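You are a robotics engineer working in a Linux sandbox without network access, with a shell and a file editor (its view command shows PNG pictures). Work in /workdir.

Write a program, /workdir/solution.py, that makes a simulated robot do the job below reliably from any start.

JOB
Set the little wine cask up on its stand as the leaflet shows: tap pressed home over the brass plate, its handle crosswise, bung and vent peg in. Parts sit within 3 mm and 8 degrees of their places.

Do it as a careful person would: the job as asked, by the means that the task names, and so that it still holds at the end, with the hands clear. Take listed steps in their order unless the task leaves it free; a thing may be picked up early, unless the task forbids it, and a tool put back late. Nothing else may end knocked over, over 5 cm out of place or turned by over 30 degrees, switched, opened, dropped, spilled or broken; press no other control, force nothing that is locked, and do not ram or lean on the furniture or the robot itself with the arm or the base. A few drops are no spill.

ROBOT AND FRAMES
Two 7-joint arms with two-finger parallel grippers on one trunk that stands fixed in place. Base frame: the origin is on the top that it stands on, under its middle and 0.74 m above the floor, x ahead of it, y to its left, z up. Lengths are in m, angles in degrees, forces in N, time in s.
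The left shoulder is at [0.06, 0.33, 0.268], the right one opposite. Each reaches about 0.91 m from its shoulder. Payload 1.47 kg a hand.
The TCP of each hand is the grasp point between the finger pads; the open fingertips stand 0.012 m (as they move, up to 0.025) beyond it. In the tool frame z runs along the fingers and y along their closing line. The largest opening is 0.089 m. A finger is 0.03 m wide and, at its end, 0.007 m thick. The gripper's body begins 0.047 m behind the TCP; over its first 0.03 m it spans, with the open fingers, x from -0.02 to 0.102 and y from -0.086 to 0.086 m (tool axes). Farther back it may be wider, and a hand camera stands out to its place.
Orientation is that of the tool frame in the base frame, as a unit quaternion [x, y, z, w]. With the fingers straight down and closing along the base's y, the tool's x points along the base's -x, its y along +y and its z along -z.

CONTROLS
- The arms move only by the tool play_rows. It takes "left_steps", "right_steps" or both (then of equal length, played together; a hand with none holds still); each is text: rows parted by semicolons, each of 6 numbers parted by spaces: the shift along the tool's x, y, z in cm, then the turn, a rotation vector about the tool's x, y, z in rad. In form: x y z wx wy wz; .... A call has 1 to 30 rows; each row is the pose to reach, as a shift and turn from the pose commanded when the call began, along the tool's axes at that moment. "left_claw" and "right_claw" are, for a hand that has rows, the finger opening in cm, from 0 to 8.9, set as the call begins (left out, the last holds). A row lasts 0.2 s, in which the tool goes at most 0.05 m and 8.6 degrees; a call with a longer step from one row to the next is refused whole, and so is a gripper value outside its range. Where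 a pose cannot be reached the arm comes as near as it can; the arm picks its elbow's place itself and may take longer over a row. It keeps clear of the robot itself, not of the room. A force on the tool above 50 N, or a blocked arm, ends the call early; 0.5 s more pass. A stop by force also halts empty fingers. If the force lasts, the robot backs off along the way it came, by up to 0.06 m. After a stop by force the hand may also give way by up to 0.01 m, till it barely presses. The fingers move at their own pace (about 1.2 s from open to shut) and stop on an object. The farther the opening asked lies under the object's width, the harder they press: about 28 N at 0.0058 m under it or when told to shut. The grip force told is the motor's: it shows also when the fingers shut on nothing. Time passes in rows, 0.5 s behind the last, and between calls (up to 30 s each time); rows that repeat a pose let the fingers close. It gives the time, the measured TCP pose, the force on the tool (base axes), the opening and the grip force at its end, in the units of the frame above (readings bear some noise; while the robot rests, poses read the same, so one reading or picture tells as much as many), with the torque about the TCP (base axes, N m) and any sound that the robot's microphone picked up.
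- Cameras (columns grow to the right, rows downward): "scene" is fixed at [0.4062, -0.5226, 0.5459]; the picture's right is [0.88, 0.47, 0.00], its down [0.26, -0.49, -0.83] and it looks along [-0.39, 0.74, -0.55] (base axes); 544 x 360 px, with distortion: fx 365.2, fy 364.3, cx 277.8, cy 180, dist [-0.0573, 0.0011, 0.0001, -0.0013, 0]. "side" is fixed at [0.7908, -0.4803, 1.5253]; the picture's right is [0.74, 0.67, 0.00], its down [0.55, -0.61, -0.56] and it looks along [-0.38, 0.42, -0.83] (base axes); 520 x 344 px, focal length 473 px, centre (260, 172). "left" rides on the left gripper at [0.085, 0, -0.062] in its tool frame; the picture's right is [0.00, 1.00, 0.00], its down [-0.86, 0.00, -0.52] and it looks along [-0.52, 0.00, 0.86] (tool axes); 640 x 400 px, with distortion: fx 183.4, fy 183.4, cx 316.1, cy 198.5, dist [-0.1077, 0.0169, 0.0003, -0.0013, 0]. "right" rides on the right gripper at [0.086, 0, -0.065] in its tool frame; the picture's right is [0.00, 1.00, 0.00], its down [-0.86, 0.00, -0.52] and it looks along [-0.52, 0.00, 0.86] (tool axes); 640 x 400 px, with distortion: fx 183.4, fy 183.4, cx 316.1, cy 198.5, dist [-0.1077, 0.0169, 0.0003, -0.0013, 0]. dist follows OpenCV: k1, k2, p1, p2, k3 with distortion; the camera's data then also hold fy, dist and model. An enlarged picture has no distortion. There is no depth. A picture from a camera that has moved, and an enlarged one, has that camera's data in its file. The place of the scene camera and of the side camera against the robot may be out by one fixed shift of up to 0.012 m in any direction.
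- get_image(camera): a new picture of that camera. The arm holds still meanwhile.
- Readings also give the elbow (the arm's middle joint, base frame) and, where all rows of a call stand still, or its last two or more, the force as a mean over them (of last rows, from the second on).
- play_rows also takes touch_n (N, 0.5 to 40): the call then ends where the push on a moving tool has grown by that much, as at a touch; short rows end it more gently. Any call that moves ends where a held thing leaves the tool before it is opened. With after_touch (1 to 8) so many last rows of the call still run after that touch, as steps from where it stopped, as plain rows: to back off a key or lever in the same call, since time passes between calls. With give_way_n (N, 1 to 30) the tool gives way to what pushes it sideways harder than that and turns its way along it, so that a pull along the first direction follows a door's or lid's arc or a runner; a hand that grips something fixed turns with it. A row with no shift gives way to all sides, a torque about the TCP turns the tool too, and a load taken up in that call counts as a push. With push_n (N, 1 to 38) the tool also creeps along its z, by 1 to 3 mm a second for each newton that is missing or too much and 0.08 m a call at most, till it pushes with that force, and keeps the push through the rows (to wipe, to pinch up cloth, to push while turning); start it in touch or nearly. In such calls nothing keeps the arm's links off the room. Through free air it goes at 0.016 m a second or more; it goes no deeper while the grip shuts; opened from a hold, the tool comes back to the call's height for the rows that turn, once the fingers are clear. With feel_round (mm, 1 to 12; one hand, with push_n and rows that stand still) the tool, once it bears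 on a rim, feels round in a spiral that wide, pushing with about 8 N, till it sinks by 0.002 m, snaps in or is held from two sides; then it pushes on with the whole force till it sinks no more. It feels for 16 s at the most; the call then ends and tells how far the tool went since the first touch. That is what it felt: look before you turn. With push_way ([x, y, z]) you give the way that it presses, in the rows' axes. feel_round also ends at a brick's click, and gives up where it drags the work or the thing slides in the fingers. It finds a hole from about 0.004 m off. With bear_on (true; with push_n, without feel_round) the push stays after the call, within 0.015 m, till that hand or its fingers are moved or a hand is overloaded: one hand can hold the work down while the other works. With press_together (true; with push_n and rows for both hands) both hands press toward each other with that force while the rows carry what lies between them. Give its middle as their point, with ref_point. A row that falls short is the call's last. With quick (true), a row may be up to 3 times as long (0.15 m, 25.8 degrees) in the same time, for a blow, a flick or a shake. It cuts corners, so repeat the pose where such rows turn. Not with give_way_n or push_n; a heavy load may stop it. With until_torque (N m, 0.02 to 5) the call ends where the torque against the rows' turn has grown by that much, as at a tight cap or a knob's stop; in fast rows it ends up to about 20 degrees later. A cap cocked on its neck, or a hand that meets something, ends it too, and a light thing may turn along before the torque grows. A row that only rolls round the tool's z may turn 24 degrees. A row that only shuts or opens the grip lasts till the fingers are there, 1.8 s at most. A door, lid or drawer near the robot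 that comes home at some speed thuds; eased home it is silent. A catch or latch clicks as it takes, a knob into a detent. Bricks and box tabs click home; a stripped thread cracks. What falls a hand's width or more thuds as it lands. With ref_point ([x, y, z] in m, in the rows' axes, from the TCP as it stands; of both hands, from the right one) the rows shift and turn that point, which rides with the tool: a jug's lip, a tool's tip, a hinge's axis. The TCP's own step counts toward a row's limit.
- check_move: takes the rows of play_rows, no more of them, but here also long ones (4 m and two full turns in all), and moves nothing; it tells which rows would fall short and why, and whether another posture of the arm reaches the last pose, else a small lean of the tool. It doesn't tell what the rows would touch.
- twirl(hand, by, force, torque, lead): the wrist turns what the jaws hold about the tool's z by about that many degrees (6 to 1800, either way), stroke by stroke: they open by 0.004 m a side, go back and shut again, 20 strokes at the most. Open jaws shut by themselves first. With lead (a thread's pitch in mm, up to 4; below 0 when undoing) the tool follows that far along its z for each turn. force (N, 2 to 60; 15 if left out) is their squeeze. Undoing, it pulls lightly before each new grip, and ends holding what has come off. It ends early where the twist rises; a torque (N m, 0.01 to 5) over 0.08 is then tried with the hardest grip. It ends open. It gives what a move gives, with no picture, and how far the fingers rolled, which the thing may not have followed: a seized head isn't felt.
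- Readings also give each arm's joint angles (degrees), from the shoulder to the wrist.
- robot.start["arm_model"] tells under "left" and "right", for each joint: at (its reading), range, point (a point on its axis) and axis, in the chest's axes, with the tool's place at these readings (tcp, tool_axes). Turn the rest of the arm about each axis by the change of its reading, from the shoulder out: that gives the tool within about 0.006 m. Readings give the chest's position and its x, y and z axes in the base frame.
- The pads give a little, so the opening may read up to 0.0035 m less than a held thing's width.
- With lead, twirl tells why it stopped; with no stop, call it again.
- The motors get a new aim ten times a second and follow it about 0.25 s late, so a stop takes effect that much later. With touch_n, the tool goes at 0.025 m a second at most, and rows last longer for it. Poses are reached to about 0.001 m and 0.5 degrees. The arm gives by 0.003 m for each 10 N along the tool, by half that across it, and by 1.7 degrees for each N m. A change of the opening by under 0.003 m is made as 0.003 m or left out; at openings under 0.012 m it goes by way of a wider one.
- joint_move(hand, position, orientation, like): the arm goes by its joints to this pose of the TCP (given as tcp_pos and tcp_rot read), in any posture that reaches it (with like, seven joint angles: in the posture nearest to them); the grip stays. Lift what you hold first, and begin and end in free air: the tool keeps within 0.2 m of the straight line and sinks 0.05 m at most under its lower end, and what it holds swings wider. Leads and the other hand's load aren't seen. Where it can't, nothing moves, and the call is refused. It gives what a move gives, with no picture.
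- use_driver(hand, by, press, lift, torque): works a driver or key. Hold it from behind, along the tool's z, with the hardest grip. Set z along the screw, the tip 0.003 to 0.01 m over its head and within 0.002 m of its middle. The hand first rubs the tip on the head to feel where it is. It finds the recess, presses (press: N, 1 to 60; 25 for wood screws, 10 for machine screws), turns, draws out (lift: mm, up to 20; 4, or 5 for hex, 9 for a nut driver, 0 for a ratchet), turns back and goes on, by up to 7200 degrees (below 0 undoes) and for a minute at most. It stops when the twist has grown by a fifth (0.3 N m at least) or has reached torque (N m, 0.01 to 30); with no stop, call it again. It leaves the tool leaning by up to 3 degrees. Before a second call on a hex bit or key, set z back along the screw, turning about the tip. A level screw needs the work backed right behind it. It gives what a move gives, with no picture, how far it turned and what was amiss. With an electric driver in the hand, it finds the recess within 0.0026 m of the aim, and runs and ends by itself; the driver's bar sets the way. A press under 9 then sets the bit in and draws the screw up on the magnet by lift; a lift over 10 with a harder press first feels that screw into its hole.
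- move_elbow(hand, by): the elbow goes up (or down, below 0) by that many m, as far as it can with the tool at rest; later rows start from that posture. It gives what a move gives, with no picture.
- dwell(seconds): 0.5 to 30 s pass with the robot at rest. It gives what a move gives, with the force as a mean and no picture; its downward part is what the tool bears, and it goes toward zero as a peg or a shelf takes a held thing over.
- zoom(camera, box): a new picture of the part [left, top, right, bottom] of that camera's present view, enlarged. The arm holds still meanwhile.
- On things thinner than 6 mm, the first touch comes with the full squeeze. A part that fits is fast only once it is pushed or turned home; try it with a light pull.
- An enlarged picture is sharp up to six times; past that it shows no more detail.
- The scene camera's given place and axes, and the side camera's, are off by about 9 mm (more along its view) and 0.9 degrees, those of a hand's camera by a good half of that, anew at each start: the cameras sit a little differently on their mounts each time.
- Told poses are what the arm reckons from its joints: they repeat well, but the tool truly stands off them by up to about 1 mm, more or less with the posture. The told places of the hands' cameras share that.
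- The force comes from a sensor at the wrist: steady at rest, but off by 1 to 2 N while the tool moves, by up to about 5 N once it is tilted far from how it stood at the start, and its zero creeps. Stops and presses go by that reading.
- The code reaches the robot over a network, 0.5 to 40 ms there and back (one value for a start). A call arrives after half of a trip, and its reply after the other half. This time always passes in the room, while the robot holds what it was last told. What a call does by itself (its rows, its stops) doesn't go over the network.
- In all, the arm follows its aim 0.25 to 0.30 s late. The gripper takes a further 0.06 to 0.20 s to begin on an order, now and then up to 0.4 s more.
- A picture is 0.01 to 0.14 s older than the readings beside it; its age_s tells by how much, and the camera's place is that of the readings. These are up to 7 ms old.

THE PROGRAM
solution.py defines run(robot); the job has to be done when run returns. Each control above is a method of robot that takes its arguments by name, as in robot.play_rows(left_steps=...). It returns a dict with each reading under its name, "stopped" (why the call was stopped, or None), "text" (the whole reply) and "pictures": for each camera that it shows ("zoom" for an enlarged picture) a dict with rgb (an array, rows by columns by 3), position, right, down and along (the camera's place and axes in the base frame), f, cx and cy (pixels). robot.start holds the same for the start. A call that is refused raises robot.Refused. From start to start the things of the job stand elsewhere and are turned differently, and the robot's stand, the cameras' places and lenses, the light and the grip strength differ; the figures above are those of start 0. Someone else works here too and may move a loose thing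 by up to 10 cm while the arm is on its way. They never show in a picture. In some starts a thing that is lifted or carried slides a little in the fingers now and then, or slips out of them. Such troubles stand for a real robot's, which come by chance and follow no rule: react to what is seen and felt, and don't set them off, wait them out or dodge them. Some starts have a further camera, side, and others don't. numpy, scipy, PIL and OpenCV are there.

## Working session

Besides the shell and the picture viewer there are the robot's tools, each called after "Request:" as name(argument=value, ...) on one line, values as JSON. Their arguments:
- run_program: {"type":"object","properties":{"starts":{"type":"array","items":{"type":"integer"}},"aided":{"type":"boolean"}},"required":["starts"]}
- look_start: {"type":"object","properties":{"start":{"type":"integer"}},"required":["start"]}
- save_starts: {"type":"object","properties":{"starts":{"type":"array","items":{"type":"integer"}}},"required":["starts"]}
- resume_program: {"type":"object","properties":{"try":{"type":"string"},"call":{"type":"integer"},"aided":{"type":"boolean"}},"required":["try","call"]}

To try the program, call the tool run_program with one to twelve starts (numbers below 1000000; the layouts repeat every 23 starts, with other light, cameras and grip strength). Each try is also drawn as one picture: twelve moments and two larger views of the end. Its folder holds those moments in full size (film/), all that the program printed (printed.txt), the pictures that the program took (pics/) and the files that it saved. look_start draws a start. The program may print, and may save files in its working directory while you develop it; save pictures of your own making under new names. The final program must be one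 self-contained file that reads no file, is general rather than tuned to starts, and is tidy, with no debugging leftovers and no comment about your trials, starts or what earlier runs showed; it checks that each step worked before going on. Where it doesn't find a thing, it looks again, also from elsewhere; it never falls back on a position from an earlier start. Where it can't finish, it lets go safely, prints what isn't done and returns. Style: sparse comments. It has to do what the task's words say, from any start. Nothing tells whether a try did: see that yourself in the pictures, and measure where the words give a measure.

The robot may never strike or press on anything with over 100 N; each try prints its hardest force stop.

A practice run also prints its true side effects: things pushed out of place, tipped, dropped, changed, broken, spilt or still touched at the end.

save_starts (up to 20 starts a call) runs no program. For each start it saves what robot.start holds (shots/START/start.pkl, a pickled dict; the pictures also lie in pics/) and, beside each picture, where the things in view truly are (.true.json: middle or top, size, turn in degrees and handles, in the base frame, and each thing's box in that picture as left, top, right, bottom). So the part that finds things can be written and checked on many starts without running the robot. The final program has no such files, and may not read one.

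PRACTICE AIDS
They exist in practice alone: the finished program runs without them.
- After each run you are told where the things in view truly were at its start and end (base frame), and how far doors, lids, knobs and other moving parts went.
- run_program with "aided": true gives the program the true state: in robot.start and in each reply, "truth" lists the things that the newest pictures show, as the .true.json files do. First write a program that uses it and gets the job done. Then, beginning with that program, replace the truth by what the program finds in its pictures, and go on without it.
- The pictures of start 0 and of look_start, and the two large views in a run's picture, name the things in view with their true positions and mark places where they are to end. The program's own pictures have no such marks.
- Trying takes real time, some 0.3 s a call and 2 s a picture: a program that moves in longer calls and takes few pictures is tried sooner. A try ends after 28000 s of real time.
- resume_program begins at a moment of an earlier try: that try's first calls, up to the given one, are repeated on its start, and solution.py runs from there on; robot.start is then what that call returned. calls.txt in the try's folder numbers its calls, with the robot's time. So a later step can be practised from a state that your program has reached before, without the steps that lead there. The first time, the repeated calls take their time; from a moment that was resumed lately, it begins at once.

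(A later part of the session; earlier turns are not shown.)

```bash
cd /workdir; ls; ls dev; cat build.sh; wc -l dev/p[1-9]_*.py; cat dev/dbg.py
```

```text
__pycache__
build.sh
dev
dev_bak_ctx4
dev_bak_ctx6
ev.py
m.png
m2.png
mont.py
pics
runs
shots
sl.sh
solution.py
start0
sub.py
tr.py
base0.py
d1.py
d2.py
d3.py
d4.py
d5.py
d6.py
dbg.py
e1.py
e2.py
e20.py
e3.py
e4.py
e5.py
e6.py
fallen.py
g1.py
g2.py
g3.py
g4.py
g5.py
g6.py
g7.py
g8.py
g9.py
he006.npy
he007left.npy
he007right.npy
k2.py
k3.py
k4.py
kin.py
lib.py
old_p5.txt
old_p5_job.txt
p1_geo.py
p2_shapes.py
p3_vision.py
p4_arm.py
p5_bench.py
p6_recovery.py
p7_job.py
plan0.py
res.py
t1.py
t2.py
t3.py
t4.py
t5.py
t6.py
t7.py
t8.py
vis0.py
#!/bin/bash
# usage: build.sh final | dev [extra files]
cd /workdir/dev
if [ "$1" = final ]; then cat p[1-9]_*.py > ../solution.py
elif [ "$1" = dev ]; then shift; cat p[1-9]_*.py dbg.py "$@" > ../solution.py
fi
python3 -m py_compile ../solution.py && wc -l ../solution.py
  266 dev/p1_geo.py
  195 dev/p2_shapes.py
  294 dev/p3_vision.py
  180 dev/p4_arm.py
  243 dev/p5_bench.py
  205 dev/p6_recovery.py
  362 dev/p7_job.py
 1745 total


# ---------------- development hooks (not part of the final program) ----------------
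import pickle, base64, time as _time
np.set_printoptions(precision=2, suppress=True, linewidth=200)
_n = [0]; _last = [None]
def fmt(T): return '(%.1f %.1f %.1f | yaw %.2f tilt %.2f)' % (*(T[:3, 3] * 1000), bearing(T), tilt(T))
def tw(T):
    v = untwist(T); return '[%.2f %.2f %.2f | %.2f %.2f %.2f]' % (*(v[:3] * 1000), *np.degrees(v[3:]))
def log(*a):
    with open('log.txt', 'a') as f: print(*a, file=f)
_call = Arm.call
def _logged(self, control, **args):
    try:
        r = _call(self, control, **args)
    except Exception as e:
        if 'left the fingers' in str(e): _n[0] += 1
        log('   EXC #%d' % _n[0], self.side, control, fmt(self.pose), str(e)[:300], '|', str(self.readings.get('stopped'))[:100], self.heard); raise
    _n[0] += 1
    if control in ('zoom', 'get_image'): return r
    o = {k: v for k, v in args.items() if not k.endswith('steps') and k not in ('hand', 'like', 'orientation', 'position')}
    log('   #%d t=%.1f' % (_n[0], r['time']), self.side[0], control[:5], o, fmt(self.pose), 'F', self.read('ft_force'), 'M', self.read('wrist_torque'),
        'op %.1f/%.0fN' % (self.opening * 1000, self.read('grip_force')), r.get('stopped') or '',
        self.read('joint angles').round(0) if control == 'joint_move' else '')
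    if r.get('heard'): log('      HEARD', r['heard'])
    for k in ('short', 'felt', 'slid'):
        if k in r['text']:
            i = r['text'].index(k); log('      text:', r['text'][max(0, i - 100):i + 160].replace('\n', ' / ')); break
    return r
Arm.call = _logged
_view = View.__init__
def _keep(self, picture, *a, **k):
    _view(self, picture, *a, **k); self.picture = picture; self.n = _n[0]; _last[0] = self
View.__init__ = _keep
_fit = fit
_k = [0]; _tried = []
def fit(views, shape, T, sigma, others=()):
    found, m = _fit(views, shape, T, sigma, others)
    _k[0] += 1; _tried.append((found, m))
    with open('fits.pkl', 'ab') as f:
        pickle.dump((_k[0], [(v.n, v.mount.copy(), v.tool, v.opening) for v in views], shape.name, T, sigma, [(s.name, P) for s, P in others], found, m), f)
    return found, m
def overlay(v, shape, T, others, m, tag=''):
    im = np.ascontiguousarray(np.asarray(v.picture['rgb'])[:, :, ::-1]).copy()
    uv, n = v.trace(shape, T, others)[:2]
    if len(uv):
        o, st = v.nearest_edges(uv, n, 2)
        for u, a, b in zip(uv, o, st):
            cv2.circle(im, tuple(int(round(c * 16)) for c in u), 16, (0, 255, 0) if abs(a) < 1.2 and b > .3 else (255, 0, 255), -1, cv2.LINE_AA, 4)
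    cv2.putText(im, '#%d %s %.2f' % (v.n, shape.name, m), (5, 392), 0, .6, (0, 255, 255), 2)
    cv2.imwrite('v%03d%s.jpg' % (v.n, tag), im, [1, 88])
_measure = Job.measure
def measure(self, arm, part, sigma, shape=None, *a, **k):
    before = part.pose; _tried.clear(); k0 = _k[0] + 1
    q = _measure(self, arm, part, sigma, shape, *a, **k)
    T, m = (part.pose, q) if q else max(_tried, key=lambda f: f[1])
    log('  %s v%03d' % ('see' if q else 'MISS', _n[0]), ('held ' if arm.load is part else '') + (shape or part.shape).name, fmt(T), 'm %.2f' % m, 'moved', tw(inv(before) @ T), 'fit%d' % k0)
    overlay(_last[0], shape or part.shape, T, self.others(part), m)
    return q
Job.measure = measure
_spot = Job.spot
def spot(self, view, part, *a, **k):
    _tried.clear(); r = _spot(self, view, part, *a, **k)
    log('  spot v%03d' % view.n, part.shape.name, *['%s %.2f' % (fmt(T), m) for T, m in _tried], '->', len(r))
    return r
Job.spot = spot

def _wrap(name):
    f = getattr(Job, name)
    def g(self, *a, **k):
        label = ' '.join(x.shape.name for x in a if isinstance(x, Part))
        log('>>', name, label, '#%d' % _n[0])
        try:
            return f(self, *a, **k)
        except Trouble as e:
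            log('!!', name, e); raise
        finally:
            if name in _STEPS:
                log('== after', name, label, '#%d' % _n[0], *['%s %s' % (p.shape.name, tw(inv(self.place(p)) @ p.pose)) for p in self.places if p.carrier is self.places[p][0] and (not label or p in a)])
                _save(self)
    setattr(Job, name, g)
def _save(job):
    ix = lambda c: None if c is None else c.side if isinstance(c, Arm) else job.parts.index(c)
    pickle.dump((job.left.mount, job.right.mount, [(ix(p.carrier), p.local) for p in job.parts]), open('state%d.pkl' % _n[0], 'wb'))
_STEPS = ('survey', 'set_on_base', 'make_room', 'find_tray', 'set_tap', 'centre_cask', 'set_handle', 'set_plug')
for _name in _STEPS + ('take', 'lower', 'brace', 'insert_tap', 'drive_tap', 'feed', 'calibrate', 'search', 'recover', 'find_fallen', 'set_up'):
    if hasattr(Job, _name): _wrap(_name)
_cm = camera_mount
def camera_mount(*a):
    r = _cm(*a); log('  mount', tw(r[0]), fmt(r[1]), 'misfit %.2f' % (r[2] * 1000)); return r
```

```bash
cd /workdir; cat dev/p1_geo.py dev/p2_shapes.py
```

```text
"""Sets the table cask up on its stand, in the leaflet's order.

Parts are found by fitting their edges to the hand cameras' pictures. The right hand builds the stand, lays the cask
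on it and steadies it; the left hand fits tap, handle, bung and vent peg. Poses are 4x4 matrices in the base frame.
"""
from functools import cache, cached_property, partial
from itertools import cycle, islice, product
from typing import NamedTuple

import cv2
import numpy as np
from numpy.lib.stride_tricks import sliding_window_view
from scipy.optimize import least_squares
from scipy.spatial import ConvexHull
from scipy.spatial.transform import Rotation

MM = 1e-3
X, Y, Z = np.eye(3)
inv, norm = np.linalg.inv, np.linalg.norm


class Trouble(Exception):
    """A step did not work."""


class Blocked(Trouble):
    """The robot refused a move."""


def attempt(action, *args, failure=Trouble):
    try:
        action(*args)
    except failure:
        return False
    return True


def shift(x=0.0, y=0.0, z=0.0):
    T = np.eye(4)
    T[:3, 3] = x, y, z
    return T


def turn(axis, degrees):
    T = np.eye(4)
    T[:3, :3] = cv2.Rodrigues(np.asarray(axis, float) * np.radians(degrees))[0]
    return T


def frame(origin, axes):
    T = shift(*origin)
    T[:3, :3] = Rotation.from_matrix(np.array(axes).T).as_matrix()
    return T


def twist(v):
    return shift(*v[:3]) @ turn(v[3:], 180 / np.pi)


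def untwist(T):
    return np.r_[T[:3, 3], Rotation.from_matrix(T[:3, :3]).as_rotvec()]


def flat(x, y, z, yaw):
    return shift(x, y, z) @ turn(Z, yaw)


def raised(T, height):
    return shift(0, 0, height) @ T


def hanging(point, yaw, lean=0.0):
    """Tool pose with the fingers down, the camera toward the bearing yaw and the wrist leaning that way too."""
    return flat(*point, yaw) @ turn(X, 180) @ turn(Y, -lean)


def bearing(T):
    return np.degrees(np.arctan2(T[1, 0], T[0, 0]))


def tilt(T):
    return np.degrees(np.arccos(np.clip(T[2, 2], -1, 1)))


def wrap(degrees, period=360):
    return (degrees + period / 2) % period - period / 2


def facing(T, yaw, period):
    """Of the poses that look alike every period degrees about their z, the one whose bearing is nearest to yaw."""
    return T @ turn(Z, period * np.round(wrap(yaw - bearing(T)) / period))


def apply(T, points):
    return np.asarray(points) @ T[:3, :3].T + T[:3, 3]


def unit(v):
    return v / np.maximum(norm(v, axis=-1, keepdims=True), 1e-12)


def apart(A, B):
    """Distance and angle between two poses."""
    v = untwist(inv(A) @ B)
    return norm(v[:3]), np.degrees(norm(v[3:]))


def spread(x=0, y=0, z=0, roll=0, pitch=0, yaw=0):
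    """Uncertainty of a pose along its own axes, given in mm and degrees."""
    return np.r_[np.array([x, y, z]) * MM, np.radians([roll, pitch, yaw])]


def across(axis):
    u = unit(np.cross(axis, Y if abs(axis[1]) < 0.9 else X))
    return u, np.cross(axis, u)


class Shape:
    """Edges, round surfaces and convex solids of a part; built in mm, kept in m."""

    def __init__(self, name, step, contrast=5.0):
        self.name, self.step, self.contrast = name, step, contrast
        self.points, self.ways = np.zeros((0, 3)), np.zeros((0, 3))
        self.corners, self.hulls, self.solids, self.cones = np.zeros((0, 3)), [], [], []

    def _add(self, points, ways):
        self.points = np.vstack([self.points, points * MM])
        self.ways = np.vstack([self.ways, ways])

    def _stations(self, length, least=1):
        n = max(least, round(length / self.step))
        return (np.arange(n)[:, None] + 0.5) / n

    def line(self, a, b):
        a, b = np.array(a, float), np.array(b, float)
        t = self._stations(norm(b - a), 2)
        self._add(a + (0.04 + 0.92 * t) * (b - a), np.tile(unit(b - a), (len(t), 1)))

    def outline(self, points):
        for a, b in zip(points, points[1:] + points[:1]):
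            self.line(a, b)

    def rect(self, x, y, z):
        self.outline([(x[0], y[0], z), (x[1], y[0], z), (x[1], y[1], z), (x[0], y[1], z)])

    def ring(self, centre, axis, radius):
        u, w = across(axis)
        a = 2 * np.pi * self._stations(2 * np.pi * radius, 10)
        self._add(np.array(centre) + radius * (np.cos(a) * u + np.sin(a) * w), np.cos(a) * w - np.sin(a) * u)

    def solid(self, points):
        hull = ConvexHull(np.array(points, float) * MM)
        self.corners = np.vstack([self.corners, hull.points])
        self.hulls.append(hull)
        self.solids.append(np.unique(hull.equations.round(7), axis=0))

    def block(self, x, y, z):
        self.solid([(a, b, c) for a in x for b in y for c in z])

    def box(self, x, y, z, foot=True):
        self.block(x, y, z)
        for c in z if foot else z[1:]:
            self.rect(x, y, c)
        for a in x:
            for b in y:
                self.line((a, b, z[0]), (a, b, z[1]))

    def rounded(self, x, y, z, radius):
        """A box with rounded edges, which show only as outlines."""
        ends = np.array([x, y, z]) + (radius, -radius)
        corners = np.array([(a, b, c) for a in ends[0] for b in ends[1] for c in ends[2]])
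        for k, axis in enumerate((X, Y, Z)):
            t = self._stations(ends[k, 1] - ends[k, 0]) * (ends[k, 1] - ends[k, 0])
            for start in corners[corners[:, k] == ends[k, 0]]:
                self.cones.append(((start + t * axis) * MM, np.full_like(t, radius * MM), 0, axis))
        ways = unit(np.array([(a, b, c) for a in (-1, 0, 1) for b in (-1, 0, 1) for c in (-1, 0, 1)], float))
        self.solid((corners[:, None] + radius * ways).reshape(-1, 3))

    def plate(self, profile, half, pieces, smooth=()):
        """A profile in x and z, drawn out along y; pieces are its convex parts, smooth the x where it has no corner."""
        for y in (-half, half):
            self.outline([(x, y, z) for x, z in profile])
        for x, z in profile:
            if abs(x) not in smooth:
                self.line((x, -half, z), (x, half, z))
        for piece in pieces:
            self.solid([(x, y, z) for x, z in piece for y in (-half, half)])

    def turned(self, origin, axis, profile, rings=None):
        """A convex body of revolution from (station, radius) pairs."""
        origin = np.array(origin, float)
        u, w = across(axis)
        for k in range(len(profile)) if rings is None else rings:
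            self.ring(origin + profile[k][0] * axis, axis, profile[k][1])
        for (t0, r0), (t1, r1) in zip(profile, profile[1:]):
            s = self._stations(t1 - t0)
            self.cones.append(((origin + (t0 + s * (t1 - t0)) * axis) * MM, (r0 + s * (r1 - r0)) * MM,
                               (r1 - r0) / (t1 - t0), axis))
        self.solid([origin + t * axis + r * (np.cos(a) * u + np.sin(a) * w)
                    for t, r in profile for a in np.arange(16) * np.pi / 8])

    @property
    def core(self):
        return self.hulls[0].points.mean(0)

    @property
    def middle(self):
        return (self.corners.min(0) + self.corners.max(0)) / 2

    @property
    def size(self):
        return np.ptp(self.corners, axis=0).max()

    @cached_property
    def skin(self):
        """Points along the edges of the solids."""
        pairs = [hull.points[face[[k - 1, k]]] for hull in self.hulls for face in hull.simplices for k in range(3)]
        return np.unique(np.vstack([np.linspace(a, b, 2 + int(norm(b - a) / 0.007)) for a, b in pairs]).round(4), axis=0)

    def edges(self, eye):
        """Edge points and their directions, with the outlines of round surfaces as seen from eye."""
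        points, ways = [self.points], [self.ways]
        for centres, radii, slope, axis in self.cones:
            d = eye - centres
            height = d @ axis[:, None]
            out = d - height * axis
            cos = (radii + slope * height) / np.maximum(norm(out, axis=1, keepdims=True), 1e-9)
            ok = abs(cos[:, 0]) < 0.98
            cos, out = cos[ok], unit(out[ok])
            for side in (-1, 1):
                radial = cos * out + side * np.sqrt(1 - cos ** 2) * np.cross(axis, out)
                points.append(centres[ok] + radii[ok] * radial)
                ways.append(unit(axis + slope * radial))
        return np.vstack(points), np.vstack(ways)

    def gaps(self, points):
        """About how far each point stays outside the solids; below 0 inside."""
        return np.min([(points @ planes[:, :3].T + planes[:, 3]).max(-1) for planes in self.solids], 0)

    def hides(self, eye, points, margin):
        """Which points lie behind the solids, grown by margin."""
        hidden = np.zeros(len(points), bool)
        rays = points - eye
        for planes in self.solids:
            start = planes[:, :3] @ eye + planes[:, 3] - margin
            rate = rays @ planes[:, :3].T
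            t = -start / np.where(abs(rate) < 1e-12, 1e-12, rate)
            enter = np.where(rate <= -1e-12, t, 0).max(1)
            leave = np.where(rate > -1e-12, t, 1).min(1)
            hidden |= np.maximum(enter, 0) < np.minimum(leave, 1)
        return hidden


def clearance(points, things):
    """How far each point stays from the (shape, pose) pairs."""
    gaps = np.ones(np.shape(points)[:-1])
    for shape, T in things:
        gaps = np.minimum(gaps, shape.gaps(apply(inv(T), points)))
    return gaps


def gap(shape, T, things):
    """About how far a shape at T stays from the bench and from the (shape, pose) pairs."""
    points = apply(T, shape.skin)
    theirs = np.vstack([apply(pose, other.skin) for other, pose in things])
    return min(points[:, 2].min(), clearance(points, things).min(), clearance(theirs, [(shape, T)]).min())


SLOTS = (-65, 15)
TRAY_HOLES = ((-80, 5.5), (-25, 5.3), (30, 8.5), (80, 3.1))


def make_base():
    s = Shape("base", 5)
    s.block((-110, 110), (-60, 60), (0, 20))
    s.rect((-110, 110), (-60, 60), 20)
    s.ring((75, 0, 20.5), Z, 25.8)
    s.step = 2.5
    for x in SLOTS:
        s.rect((x - 6.35, x + 6.35), (-25.4, 25.4), 20)
    return s


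def make_saddle():
    s = Shape("saddle", 2.5)
    horn = [(6.8, 49), (19.5, 52), (31, 58.7), (40.3, 68), (46, 68)]
    half = [(6.8, 29)] + horn + [(46, 15), (25, 15), (25, 0)]
    pieces = [[(-25, 0), (25, 0), (25, 29), (-25, 29)]]
    for side in (-1, 1):
        pieces += [[(side * a[0], 15), (side * a[0], a[1]), (side * b[0], b[1]), (side * (b[0] + 1e-3), 15)]
                   for a, b in zip(horn, horn[1:])]
        pieces.append([(side * 6.8, 15), (side * 6.8, 49), (side * 46, 58), (side * 46, 15)])
    s.plate(half + [(-x, z) for x, z in half[::-1]], 6, pieces, smooth=(19.5, 31))
    return s


def make_rail():
    s = Shape("rail", 3, contrast=60)
    half = [(58, 20), (58, 0), (46.7, 0), (46.7, 7.3), (33.3, 7.3), (33.3, 0)]
    s.plate(half + [(-x, z) for x, z in half[::-1]], 6, [[(-58, 7.3), (58, 7.3), (58, 20), (-58, 20)]])
    for x in ((-58, -46.7), (-33.3, 33.3), (46.7, 58)):
        s.block(x, (-6, 6), (0, 20))
    return s


def make_rack():
    s = Shape("rack", 4)
    for y in ((-54.5, -42.5), (-27.5, 27.5), (42.5, 54.5)):
        s.block((-49.7, 49.7), y, (0, 15))
        s.rect((-49.7, 49.7), y, 15)
        for x in (-40, 40):
            s.ring((x, sum(y) / 2, 17), Z, 3.1)
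    return s


def cask_radius(x):
    return 52 - 7.8 * (x / 70) ** 2


def make_cask():
    s = Shape("cask", 5)
    s.turned((0, 0, 0), X, [(x, cask_radius(x)) for x in np.linspace(-70, 70, 9)], rings=[])
    for hoop_edge in (20, 29.1, 58, 69.2):
        for side in (-1, 1):
            s.ring((side * hoop_edge, 0, 0), X, cask_radius(hoop_edge))
    s.step = 2
    for lug in ((-27, -22), (22, 27)):
        s.box(lug, (-10.6, 10.6), (51.5, 75), foot=False)
    s.ring((0, 0, 51.7), Z, 8.37)
    return s


def make_tray():
    s = Shape("tray", 5)
    s.block((-110, 110), (-22, 22), (0, 18))
    s.rect((-110, 110), (-22, 22), 18)
    return s


def make_hole(x, radius):
    s = Shape("tray hole", radius / 7)
    s.ring((x, 0, 18), Z, radius)
    s.corners = s.points
    return s


def make_chock():
    s = Shape("chock", 5)
    for ends in ((-46, -34), (34, 46)):
        s.block(ends, (-46, 46), (0, 27))
        s.block((-34, 34), ends, (0, 12))
    return s


def make_surroundings():
    """The robot's columns and trunk, with the room that the arms leave them, and the space where the leaflet stands."""
    s = Shape("surroundings", 50)
    for y in (-330, 330):
        s.turned((60, y, 0), Z, [(0, 74), (330, 74)])
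    s.turned((10, -5, 0), Z, [(0, 70), (140, 70)])
    s.turned((25, -5, 0), unit(Z - 0.18 * X), [(0, 45), (500, 45)])
    s.solid([(x, y, z) for y in (-400, 700) for x, z in ((-75, 0), (-300, 0), (-150, 280), (-300, 280))])
    return s


def make_tap():
    s = Shape("tap", 1.5)
    s.turned((0, 0, 0), Z, [(-9.1, 9), (12, 9)])
    s.ring((0, 0, 12), Z, 6.35)
    s.turned((0, 0, 0), Z, [(-29, 5), (-9.1, 5)], rings=[0])
    s.turned((0, 0, 0), -X, [(7, 7), (30, 7)], rings=[1])
    s.turned((0, 0, 0), -X, [(30, 7), (32, 9), (36, 9)], rings=[1, 2])
    s.turned((0, 0, 0), -X, [(36, 5.5), (47, 5.5), (49, 4.2)], rings=[2])
    return s


def make_handle():
    s = Shape("handle", 1.5)
    s.rounded((-4, 4), (-15, 15), (4, 20), 1.7)
    s.turned((0, 0, 0), Z, [(0, 7), (4, 7)])
    s.turned((0, 0, 0), Z, [(-16, 3.7), (-14.8, 4.7), (0, 4.7)], rings=[1])
    return s


def make_bung():
    s = Shape("bung", 1.5)
    s.turned((0, 0, 0), Z, [(0, 13), (12, 13)])
    s.ring((0, 0, 12), Z, 4.15)
    s.turned((0, 0, 0), Z, [(-13, 7), (-11.5, 8), (0, 8)], rings=[0])
    return s


def make_peg():
    s = Shape("vent peg", 1.2)
    s.turned((0, 0, 0), Z, [(0, 5.9), (13, 6.5), (17, 4.5)], rings=[0, 2])
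    s.turned((0, 0, 0), Z, [(-15, 1.8), (-14, 2.5), (0, 2.5)], rings=[1])
    return s


def make_head():
    s = Shape("cask head", 4)
    s.ring((70, 0, 0), X, 44.3)
    s.ring((70, 0, 0), X, 38)
    s.step = 0.7
    s.ring((60, 0, -20), X, 5.85)
    s.corners = s.points
    return s


def fingertip(opening):
    """How far the fingertips stand beyond the TCP; the linkage swings them forward as they close."""
    return np.sqrt(0.055 ** 2 - (opening / 2 - 0.0089) ** 2) - 0.030


def make_gripper(opening):
    s = Shape("gripper", 5)
    w, tip = opening / 2 / MM, fingertip(opening) / MM
    for side in (-1, 1):
        s.solid([(x, side * y, z) for x in (-15.5, 15.5)
                 for y, z in ((w, tip), (w + 8, tip), (w, tip - 42), (w + 16, tip - 42))])
        s.solid([(x, side * y, z) for x in (-19, 19)
                 for y, z in ((w + 4, tip - 40), (w + 26, tip - 36), (w + 45, tip - 62), (10, -70), (60, -70))])
    s.block((-40, 39), (-60, 60), (-200, -46))
    return s


@cache
def make_hand(opening):
    s = make_gripper(opening)
    s.solid([(x, y, z) for y in (-25, 25) for x, z in ((40, -45), (106, -45), (106, -90), (55, -190), (40, -190))])
    return s


BASE, SADDLE, RAIL, RACK, CASK, TRAY = make_base(), make_saddle(), make_rail(), make_rack(), make_cask(), make_tray()
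HEAD, TAP, HANDLE, BUNG, PEG = make_head(), make_tap(), make_handle(), make_bung(), make_peg()
CHOCK, SURROUNDINGS = make_chock(), make_surroundings()


class Grip(NamedTuple):
    """The tool's pose in a part's frame, the part's width there, and the opening before and after."""
    pose: np.ndarray
    width: float
    opening: float


def pinch(point, axis, width, spare=12):
    """Two faces to hold a part by, as a grip that is yet to be turned about its closing line and set to a depth."""
    u, w = across(axis)
    return Grip(frame(np.array(point) * MM, [w, axis, u]), width * MM, (width + spare) * MM)


PINCHES = {
    SADDLE: [pinch((x, 0, 42), X, 39.2, 4.5) for x in (-26.4, 26.4)] + [pinch((0, 0, 8), X, 50)]
    + [pinch((x, 0, z), Y, 12) for x in (-32, 32) for z in (28, 45)],
    RAIL: [pinch((x, 0, 12), Y, 12) for x in (-50, -22, 0, 22, 50)] + [pinch((x, 0, 10), Z, 20) for x in (-22, 0, 22)],
    CASK: [pinch((0, 0, 64), X, 54, 16)] + [pinch((x, 0, 64), Y, 21.2) for x in (-24.5, 24.5)],
    TAP: [pinch((-20, 0, 0), X, 58, 8), pinch((0, 0, 2), Y, 18, 10), pinch((0, 0, -21), X, 10, 10),
          pinch((-34, 0, 0), Y, 18, 10), pinch((-34, 0, 0), Z, 18, 10)],
    HANDLE: [pinch((0, 0, 15), Y, 30, 8), pinch((0, 0, 13), X, 8, 10), pinch((0, 0, 2), Z, 36, 8)],
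    BUNG: [pinch((0, 0, 7), Y, 26, 8)],
    PEG: [pinch((0, 0, 10), Y, 13, 8)]}
```

```bash
cd /workdir; cat dev/p3_vision.py dev/p4_arm.py
```

```text
BINS = 8


def edge_maps(image, contrast=5.0):
    """For each edge direction, a map from 0 to 1 of how clearly a sharp edge runs through each pixel."""
    gx = cv2.Sobel(image, cv2.CV_32F, 1, 0, ksize=1)
    gy = cv2.Sobel(image, cv2.CV_32F, 0, 1, ksize=1)
    maps = []
    for a in np.arange(BINS) * np.pi / BINS:
        c, s = np.cos(a), np.sin(a)
        along, beside = np.zeros((2, 9, 9), np.float32)
        for t in range(-3, 4):
            along[round(4 + t * c), round(4 - t * s)] += 1 / 7
        for t in (-4, 4):
            beside[round(4 + t * s), round(4 + t * c)] = 0.4
        g = cv2.filter2D(cv2.addWeighted(gx, c, gy, s, 0), -1, along)
        g = np.sqrt(cv2.transform(g * g, np.ones((1, 3), np.float32)))
        maps.append(np.maximum(0, g - cv2.filter2D(g, -1, beside)))
    maps = np.array(maps)
    maps *= maps >= 0.75 * maps.max(0)
    return maps / (maps + contrast)


def edge_bin(normals):
    return np.round(np.arctan2(normals[:, 1], normals[:, 0]) * BINS / np.pi).astype(int) % BINS


class View:
    """A picture with its camera; mount is the correction of the camera's told pose."""

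    def __init__(self, picture, mount, tool=None, opening=0.0):
        self.image = cv2.GaussianBlur(np.asarray(picture["rgb"], np.float32), (0, 0), 0.8)
        self.size = np.array(self.image.shape[1::-1])
        self.focal = np.array([picture["f"], picture.get("fy", picture["f"])])
        self.centre = np.array([picture["cx"], picture["cy"]]) - 0.5
        self.dist = np.array(picture.get("dist", np.zeros(5)), float)
        self.told = frame(picture["position"], [picture[k] for k in ("right", "down", "along")])
        self.mount, self.tool, self.opening = mount, tool, opening
        self.hand = [] if tool is None else [(make_gripper(opening), tool)]
        self._maps = None

    @property
    def pose(self):
        return self.told @ self.mount

    @property
    def maps(self):
        if self._maps is None:
            self._maps = edge_maps(self.image)
        return self._maps

    def pixels(self, C):
        """Pixels of points given in the camera's frame; far off the picture where it can't see them."""
        xy = C[..., :2] / np.maximum(C[..., 2:], 1e-3)
        x, y = xy[..., 0], xy[..., 1]
        r = np.minimum(x * x + y * y, 7.0)
        k1, k2, p1, p2 = self.dist[:4]
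        bent = xy * (1 + k1 * r + k2 * r * r)[..., None]
        bent += np.stack([2 * p1 * x * y + p2 * (r + 2 * x * x), p1 * (r + 2 * y * y) + 2 * p2 * x * y], -1)
        return np.where(C[..., 2:] > 0.01, np.clip(bent * self.focal + self.centre, -9999, 9999), -9999)

    def project(self, points):
        return self.pixels(apply(inv(self.pose), points))

    def inside(self, uv):
        return ((uv > 5) & (uv < self.size - 6)).all(-1)

    def sample(self, uv):
        uv = uv.astype(np.float32)
        return cv2.remap(self.image, uv[..., 0], uv[..., 1], cv2.INTER_LINEAR, borderMode=cv2.BORDER_REPLICATE)

    def sees(self, points, others=()):
        ok = self.inside(self.project(points))
        for shape, T in list(others) + self.hand:
            back = inv(T)
            ok[ok] = ~shape.hides(apply(back, self.pose[:3, 3]), apply(back, points[ok]), 0.3 * MM)
        return ok

    def trace(self, shape, T, others=()):
        """The visible edge points of a part: pixels, edge normals, and pixel motion for twists of the part."""
        eye = apply(inv(T), self.pose[:3, 3])
        P, D = shape.edges(eye)
        ok = self.sees(apply(T, P), others)
        ok[ok] = ~shape.hides(eye, P[ok], -0.15 * MM)
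        ok &= norm(np.cross(unit(P - eye), D), axis=1) > 0.2
        M = inv(self.pose) @ T
        P, D, R = P[ok], D[ok], M[:3, :3]
        C = apply(M, P)
        uv = self.pixels(C)
        rate = np.stack([(self.pixels(C + 1e-6 * e) - uv) / 1e-6 for e in (X, Y, Z)], -1)
        tangent = unit(np.einsum("nij,nj->ni", rate, D @ R.T))
        return uv, tangent[:, ::-1] * (-1, 1), np.concatenate([rate @ R, np.cross(P[:, None], rate @ R)], 2)

    def nearest_edges(self, uv, normals, reach):
        """Offset along each normal to the likeliest edge within about reach pixels, and its strength from 0 to 1."""
        steps = np.arange(-reach - 5, reach + 5.1, 0.5)
        lines = uv[:, None] + steps[:, None] * normals[:, None]
        tangents = (normals[:, ::-1] * (-1, 1))[:, None]
        profile = np.mean([self.sample(lines + t * tangents) for t in (-3, -1.5, 0, 1.5, 3)], 0)
        slope = norm(profile[:, 4:] - profile[:, :-4], axis=2)
        sharp = np.maximum(0, slope[:, 7:-7] - 0.8 * np.minimum(slope[:, :-14], slope[:, 14:]))
        slope, steps = slope[:, 6:-6], steps[9:-9]
        peak = (slope[:, 1:-1] >= slope[:, :-2]) & (slope[:, 1:-1] >= slope[:, 2:])
        strength = peak * sharp / (sharp + 5.0)
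        i, k = np.arange(len(uv)), (strength * np.exp(-0.5 * (steps / reach) ** 2)).argmax(1)
        a, b, c = slope[i, k], slope[i, k + 1], slope[i, k + 2]
        return steps[k] + 0.25 * np.clip((a - c) / np.minimum(a - 2 * b + c, -1e-6), -1, 1), strength[i, k]


def scan(views, shape, T, sigma, others):
    """The best match on a grid over the pose's three least certain freedoms."""
    traces = [(view, *view.trace(shape, T, others)) for view in views]
    traces = [t for t in traces if len(t[1])]
    if not traces:
        return T
    motion = np.sqrt(np.mean(np.concatenate([t[3] for t in traces]) ** 2, (0, 1)) * 2) * sigma
    free = [k for k in np.argsort(-motion)[:3] if motion[k] > 0.8]
    if not free:
        return T
    step = max(1.5, (np.prod(5 * motion[free]) / 12000) ** (1 / len(free)))
    axes = [np.arange(-n, n + 1) * step / m for m in motion[free] for n in [int(2.5 * m / step + 0.5)]]
    grid = np.stack(np.meshgrid(*axes), -1).reshape(-1, len(free))
    score, count = np.zeros(len(grid)), 0
    for view, uv, normals, rate in traces:
        some = slice(None, None, 1 + len(uv) // 350)
        width = 2 * int(step / 2 + 0.3) + 1
        maps = np.array([cv2.blur(cv2.dilate(m, np.ones((width, width))), (3, 3)) for m in view.maps])
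        moved = uv[some] + np.tensordot(grid * sigma[free], rate[some][:, :, free], (1, 2))
        at = np.clip(moved + 0.5, 0, view.size - 1).astype(np.int32)
        score += maps[edge_bin(normals[some]), at[..., 1], at[..., 0]].sum(1)
        count += at.shape[1]
    v = np.zeros(6)
    v[free] = grid[np.argmax(score / count - 0.004 * (grid ** 2).sum(1))] * sigma[free]
    return T @ twist(v)


def refine(views, shape, T, prior, sigma, others, reaches=(5, 4, 3, 2, 2)):
    """Robust least squares on the offsets of the edges."""
    for reach in reaches:
        rows = [np.zeros((0, 8))]
        for view in views:
            uv, normals, rate = view.trace(shape, T, others)
            if len(uv):
                rows.append(np.column_stack([*view.nearest_edges(uv, normals, reach),
                                             np.einsum("ni,nij->nj", normals, rate) * sigma]))
        rows = np.vstack(rows)
        offset, strength, J = rows[:, 0], rows[:, 1], rows[:, 2:]
        sofar = np.divide(untwist(inv(prior) @ T), sigma, out=np.zeros(6), where=sigma > 0)
        v = np.zeros(6)
        for width in (1.0, 0.6, 0.4, 0.4):
            w = 0.5 * strength ** 2 / (1 + ((offset - J @ v) / (width * reach)) ** 2) ** 2
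            v = np.linalg.solve(J.T @ (J * w[:, None]) + np.eye(6), J.T @ (w * offset) - sofar)
        T = T @ twist(v * sigma)
    return T


def edge_hits(views, shape, T, others):
    """From 0 to 1 for each visible edge point: how well it lies on an edge; and how far it faces the part's x and y."""
    hits, weights = [np.zeros(0)], [np.zeros((0, 2))]
    for view in views:
        uv, normals, rate = view.trace(shape, T, others)
        if len(uv):
            offset, strength = view.nearest_edges(uv, normals, 2)
            hits.append(np.minimum(1, strength / 0.6) * np.exp(-0.5 * (offset / 1.2) ** 2))
            weights.append(unit(np.einsum("ni,nij->nj", normals, rate[:, :, :3]))[:, :2] ** 2)
    return np.concatenate(hits), np.concatenate(weights)


def match(views, shape, T, others=()):
    """From 0 to 1: how well the part's visible edges lie on edges in the pictures, also those that run crosswise."""
    hits, weights = edge_hits(views, shape, T, others)
    overall = hits.sum() / max(len(hits), 30)
    return (overall + min((hits @ weights + 2 * overall) / (weights.sum(0) + 2))) / 2


def support(views, shape, T, others=()):
    """Like match, but summed, so that a pose gains nothing by hiding edges."""
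    return (edge_hits(views, shape, T, others)[0] - 0.4).sum()


def fit(views, shape, T, sigma, others=()):
    """Pose of a part near T, and its match."""
    found = refine(views, shape, scan(views, shape, T, sigma, others), T, sigma, others)
    return found, match(views, shape, found, others)


def plan_grid(centre, half, cell, z):
    ticks = np.arange(-half, half + 1) * cell
    return np.stack(np.broadcast_arrays(centre[0] + ticks, centre[1] + ticks[:, None], z), -1)


def peaks(score, count, spacing):
    """Rows and columns of the highest values, no two within spacing of each other."""
    score = score.copy()
    for _ in range(count):
        j, i = np.unravel_index(score.argmax(), score.shape)
        yield j, i
        score[max(0, j - spacing):j + spacing + 1, max(0, i - spacing):i + spacing + 1] = -np.inf


def candidates(views, shape, rests, centre, radius, period, others, count):
    """Likely poses of a part, count for each way it may rest, from plan views at its edges' heights; best first."""
    extent = max(norm(apply(rest, shape.corners)[:, :2], axis=1).max() for rest in rests)
    cell = min(1.25 * MM, norm(shape.corners, axis=1).max() / 40)
    margin, half, layer = int(extent / cell) + 2, int(radius / cell), 5 * cell
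    spots = plan_grid(centre, half, cell, 0)[::2, ::2]

    @cache
    def windows(level):
        total = 0
        for view in views:
            uv = view.project(plan_grid(centre, half + margin, cell, level * layer))
            found = edge_maps(view.sample(uv), shape.contrast) * view.inside(uv).astype(np.float32)
            near = [cv2.blur(cv2.dilate(m, np.ones((3, 3))), (3, 3)) for m in found]
            total += np.array([m - 0.7 * cv2.blur(m, (15, 15)) for m in near])
        return sliding_window_view(total, (2 * half + 1,) * 2, (1, 2))[..., ::2, ::2]

    found = []
    for rest in rests:
        eye = apply(inv(rest), Z)
        P, D = shape.edges(eye)
        ok = np.flatnonzero(~shape.hides(eye, P, -0.15 * MM) & (abs(D @ rest[2, :3]) < 0.8))
        weight, ok = np.sqrt(len(ok)), ok[::1 + len(ok) // 160]
        P, D = apply(rest, P[ok]), D[ok] @ rest[:3, :3].T
        levels, yaws, scores = np.round(P[:, 2] / layer), np.arange(0, period, min(15, 250 / margin)), []
        for yaw in yaws:
            R = turn(Z, yaw)[:2, :2]
            i, j = np.round(P[:, :2] @ R.T / cell).astype(int).T + margin
            bins = edge_bin((D[:, :2] @ R.T)[:, ::-1] * (-1, 1))
            scores.append(sum(windows(level)[bins[k], j[k], i[k]].sum(0)
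                              for level in np.unique(levels) for k in [levels == level]))
        score, best = np.max(scores, 0) / len(ok), np.argmax(scores, 0)
        score[clearance(spots + Z * apply(rest, shape.core)[2], others) < 3 * MM] = -1
        found += [(weight * score[j, i], flat(*spots[j, i], yaws[best[j, i]]) @ rest)
                  for j, i in peaks(score, count, margin // 3)]
    return [T for _, T in sorted(found, key=lambda f: -f[0])]


def resting(shape, T):
    """The part, turned by T, on the bench with its middle over the origin."""
    return shift(*-apply(T, shape.middle)[:2], -apply(T, shape.corners)[:, 2].min()) @ T


def leanings(shape, period):
    """The part on the bench, tilted every way; of tilts that look alike, only one."""
    for pitch in range(0, 181, 15):
        count = max(1, round(np.sin(np.radians(pitch)) * period / 15))
        for yaw in np.arange(count) * period / count:
            yield resting(shape, turn(X, pitch) @ turn(Z, yaw))


def tumbled(views, shape, period, spot, radius, others, guesses):
    """Pose of a part that lies anyhow near spot, on something about as high, or as one of the guesses; its match."""
    rests = [raised(T, max(spot[2], 0.014) + dz) for T in leanings(shape, period) for dz in (-0.013, 0.003)]
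    sigma = spread(3, 3, 3, 6, 6, 4)
    found = [refine(views, shape, T, T, sigma, others, (12, 8, 5, 4, 3))
             for T in guesses + candidates(views, shape, rests, spot, radius, 360, others, 1)[:60]]
    for scale, count in ((1, 8), (0.5, 4), (0.3, 1)):
        found = sorted(found, key=lambda T: -support(views, shape, T, others))[:count]
        found = [fit(views, shape, T, sigma * scale, others)[0] for T in found]
    return found[0], match(views, shape, found[0], others)


def changes(before, after, size, others):
    """Spots on the bench where a thing of about that size shows in the later picture alone, each after its score."""
    cell = 2 * MM
    grid = plan_grid(after.tool[:2, 3] - (0.03, 0), 125, cell, 0.022)
    old, new = (norm(np.gradient(np.log(view.sample(view.project(grid)) + 20), axis=(0, 1)), axis=(0, 3))
                for view in (before, after))
    seen = after.sees(grid.reshape(-1, 3), others).reshape(new.shape).astype(np.float32)
    fresh = np.clip(new - 1.3 * cv2.dilate(old, np.ones((3, 3))) - 0.01, 0, 0.05) * cv2.erode(seen, np.ones((5, 5)))
    score = cv2.GaussianBlur(fresh, (0, 0), size / 3 / cell)
    return [(score[j, i], grid[j, i] * (1, 1, 0)) for j, i in peaks(score, 8, int((0.015 + size / 2) / cell))]


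def camera_mount(sightings, shape):
    """Mount correction that reconciles (view, fitted pose) pairs of one part on the bench; the part's pose, the misfit."""
    marks = shape.points[::8]
    seen = [apply(inv(view.pose) @ T, marks) for view, T in sightings]
    first = sightings[0][1]

    def part(v):
        return flat(first[0, 3] + v[6], first[1, 3] + v[7], 0, bearing(first) + np.degrees(v[8]))

    def misfit(v):
        rows = []
        for (view, _), C in zip(sightings, seen):
            D = apply(inv(view.told @ twist(v[:6])) @ part(v), marks)
            rows.append((unit(D) - unit(C)) * norm(C, axis=1, keepdims=True) / MM)
        return np.r_[np.concatenate(rows).ravel(), v[:6] / spread(5, 5, 10, 0.5, 0.5, 0.5)]
    best = least_squares(misfit, np.zeros(9), x_scale=0.01)
    return twist(best.x[:6]), part(best.x), np.sqrt(3 * np.mean(best.fun[:-6] ** 2)) * MM


POSTURES = {"right": (40, 0, 40, 130, 0, 58, 40), "left": (45, -25, -60, 155, 160, -38, -80)}
POSTURE_WEIGHTS = np.array([0.3, 0.3, 0.5, 0.1, 1, 0.1, 0]) * 0.02


class Arm:
    """One arm with its gripper and hand camera."""

    def __init__(self, robot, side, readings):
        self.robot, self.side, self.readings = robot, side, readings
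        model, chest = readings["arm_model"][side], np.array(readings["chest position"])
        self.zero, self.limits = np.array(model["at"]), np.array(model["range"]).T
        self.joints = list(zip(chest + model["point"], unit(np.array(model["axis"]))))
        self.home = frame(chest + model["tcp"], model["tool_axes"])
        self.mount, self.calibrated = np.eye(4), False
        self.lens = View(readings["pictures"][side], self.mount)
        self.rig = inv(self.pose) @ self.lens.told
        self.column = self.joints[0][0][:2]
        self.aim, self.heard, self.free = self.pose, "", np.zeros(3)
        self.load = self.hold = None

    def read(self, name):
        return np.array(self.readings[f"{self.side}_{name}"], float)

    @property
    def pose(self):
        return frame(self.read("tcp_pos"), Rotation.from_quat(self.read("tcp_rot")).as_matrix().T)

    @property
    def opening(self):
        return float(self.read("opening"))

    @property
    def force(self):
        return self.read("ft_force") - self.free

    def tare(self):
        self.free = self.read("ft_force")

    def call(self, control, **args):
        try:
            reply = getattr(self.robot, control)(**args)
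        except self.robot.Refused as refusal:
            raise Blocked(f"the {self.side} arm refused: {refusal}") from None
        self.readings.update(reply)
        self.heard += str(reply.get("heard") or "")
        if self.load and self.opening < self.hold.width - 0.005:
            part, self.aim = self.unload(), self.pose
            part.lost = True
            raise Trouble(f"the {part.shape.name} left the fingers")
        return reply

    def unload(self, onto=None):
        part, self.load = self.load, None
        part.put(part.pose, onto)
        return part

    def release(self, onto=None):
        self.unload(onto)
        self.grip(self.hold.opening)

    def carrying(self, T):
        """The tool's pose that brings the held part to T."""
        return T @ inv(self.load.local)

    def chain(self, angles):
        """How the link behind each joint has moved from the model's posture."""
        T = np.eye(4)
        for (point, axis), angle in zip(self.joints, angles - self.zero):
            T = T @ shift(*point) @ turn(axis, angle) @ shift(*-point)
            yield T

    def forward(self, angles):
        return list(self.chain(angles))[-1] @ self.home

    def posture(self, T):
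        """Joint angles for a tool pose, close to this arm's working posture."""
        usual = np.array(POSTURES[self.side], float)

        def misfit(q, margin):
            v = untwist(inv(T) @ self.forward(q))
            room = np.minimum(q - self.limits[0], self.limits[1] - q)
            return np.r_[3000 * v[:3], 1000 * v[3:], POSTURE_WEIGHTS * (q - usual), 0.2 * np.maximum(0, margin - room)]
        q = usual.copy()
        q[6] += bearing(inv(self.forward(usual)) @ T)
        for margin in (np.r_[[6] * 6, -720], 6):
            q = least_squares(misfit, q, args=(margin,), x_scale=30, max_nfev=60).x
            q[6] = wrap(q[6])
        return q

    def reaches(self, T, things):
        """Whether the tool can be at T with forearm and wrist clear of the bench and the things."""
        q = self.posture(T)
        elbow, wrist, _, flange = [apply(link, point) for link, (point, _) in zip(self.chain(q), self.joints)][3:]
        limb = np.linspace([elbow, flange], wrist, 8)
        distance, angle = apart(T, self.forward(q))
        return (distance < MM and angle < 0.3 and min(np.minimum(q - self.limits[0], self.limits[1] - q)) > 2
                and limb[..., 2].min() > 0.07 and clearance(limb, things).min() > 0.055)

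    def halfway(self, T):
        """The middle of the way to T, which keeps clear of the arm's own column."""
        half = (self.pose[:3, 3] + T[:3, 3]) / 2
        out = half[:2] - self.column
        if apart(self.pose, T)[0] > 0.12 and norm(out) < 0.21:
            half[:2] = self.column + 0.21 * unit(np.array([abs(out[0]), out[1]]))
        return half

    def travel(self, T, splits=2):
        """Through free air by the joints, in legs that stay near the direct way."""
        angles, goal = self.read("joint angles"), self.posture(T)
        midway = self.forward((angles + goal) / 2)
        off = midway[:3, 3] - self.halfway(T)
        if splits and (norm(off) > 0.04 or off[2] < -0.01) and abs(goal[4] - angles[4]) < 90:
            attempt(self.travel, shift(*-off) @ midway, splits - 1, failure=Blocked)
            return self.travel(T, splits - 1)
        stopped = self.call("joint_move", hand=self.side, position=T[:3, 3].tolist(), like=goal.tolist(),
                            orientation=Rotation.from_matrix(T[:3, :3]).as_quat().tolist())["stopped"]
        self.aim = self.pose if stopped else T
        if stopped:
            raise Trouble(f"the {self.side} hand was stopped on its way")

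    def rows(self, poses):
        rows = [untwist(inv(self.aim) @ T) * (100, 100, 100, 1, 1, 1) for T in poses]
        return {f"{self.side}_steps": ";".join(" ".join(f"{v:.5f}" for v in row) for row in rows)}

    def play(self, poses, opening=None, **options):
        """Runs through tool poses, one a row; tells why the call was stopped, if it was."""
        options.update(self.rows(poses))
        if opening is not None:
            options[f"{self.side}_claw"] = 100 * opening
        stopped = self.call("play_rows", **options)["stopped"] or ""
        distance, angle = apart(poses[-1], self.pose)
        astray = (distance > 1.3 * MM or angle > 0.8) and norm(self.force) < 3
        self.aim = self.pose if stopped or astray or "push_n" in options else poses[-1]
        if "limit" in stopped or "blocked" in stopped:
            raise Trouble(f"the {self.side} hand was stopped on its way")
        return stopped

    def move(self, T, step=0.02, **options):
        """In a straight line, about step a row; tells whether a touch ended the move."""
        for _ in range(2):
            v = untwist(inv(self.aim) @ T)
            n = int(np.clip(np.ceil(max(norm(v[:3]) / step, np.degrees(norm(v[3:])) / 6)), 1, 30))
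            stopped = self.play([self.aim @ twist(v * k / n) for k in range(1, n + 1)], **options)
            if "left the tool" not in stopped:
                break
        return bool(stopped)

    def nudge(self, by):
        """A short step, then a rest for a steady force reading."""
        self.play([shift(*by) @ self.aim] * 3)

    def lean(self, down, anchor):
        """A nudge downward that sheds sideways force and keeps the tool over anchor."""
        aside = self.force / 5 * MM + (anchor - self.pose)[:3, 3] / 2
        self.nudge(np.r_[np.clip(aside[:2], -MM, MM), -down])

    def rise(self, height, step=0.02):
        self.move(raised(self.aim, height), step)

    def grip(self, opening):
        if abs(opening - self.opening) > 0.002 or opening == 0:
            self.play([self.aim] * 2, opening)

    def look(self):
        return View(self.call("get_image", camera=self.side)["pictures"][self.side], self.mount, self.pose, self.opening)

    def close_up(self, points, margin=0.006):
        """An enlarged picture of these points."""
        C = apply(inv(self.pose @ self.rig @ self.mount), points)
        size, uv = self.lens.size, np.clip(self.lens.pixels(C[C[:, 2] > 0.02]), 0, self.lens.size)
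        if not len(uv):
            return self.look()
        scale = self.lens.focal[0] / max(np.median(C[:, 2]), 0.05)
        half = (uv.max(0) - uv.min(0)) / 2 + margin * scale
        half = size * np.clip(max(*half / size, 0.1 * MM * scale), 1 / 12, 0.5)
        middle = np.clip((uv.max(0) + uv.min(0)) / 2, half, size - half)
        box = np.clip(np.r_[middle - half, middle + half], 0, np.r_[size, size]).tolist()
        return View(self.call("zoom", camera=self.side, box=box)["pictures"]["zoom"], self.mount, self.pose, self.opening)
```

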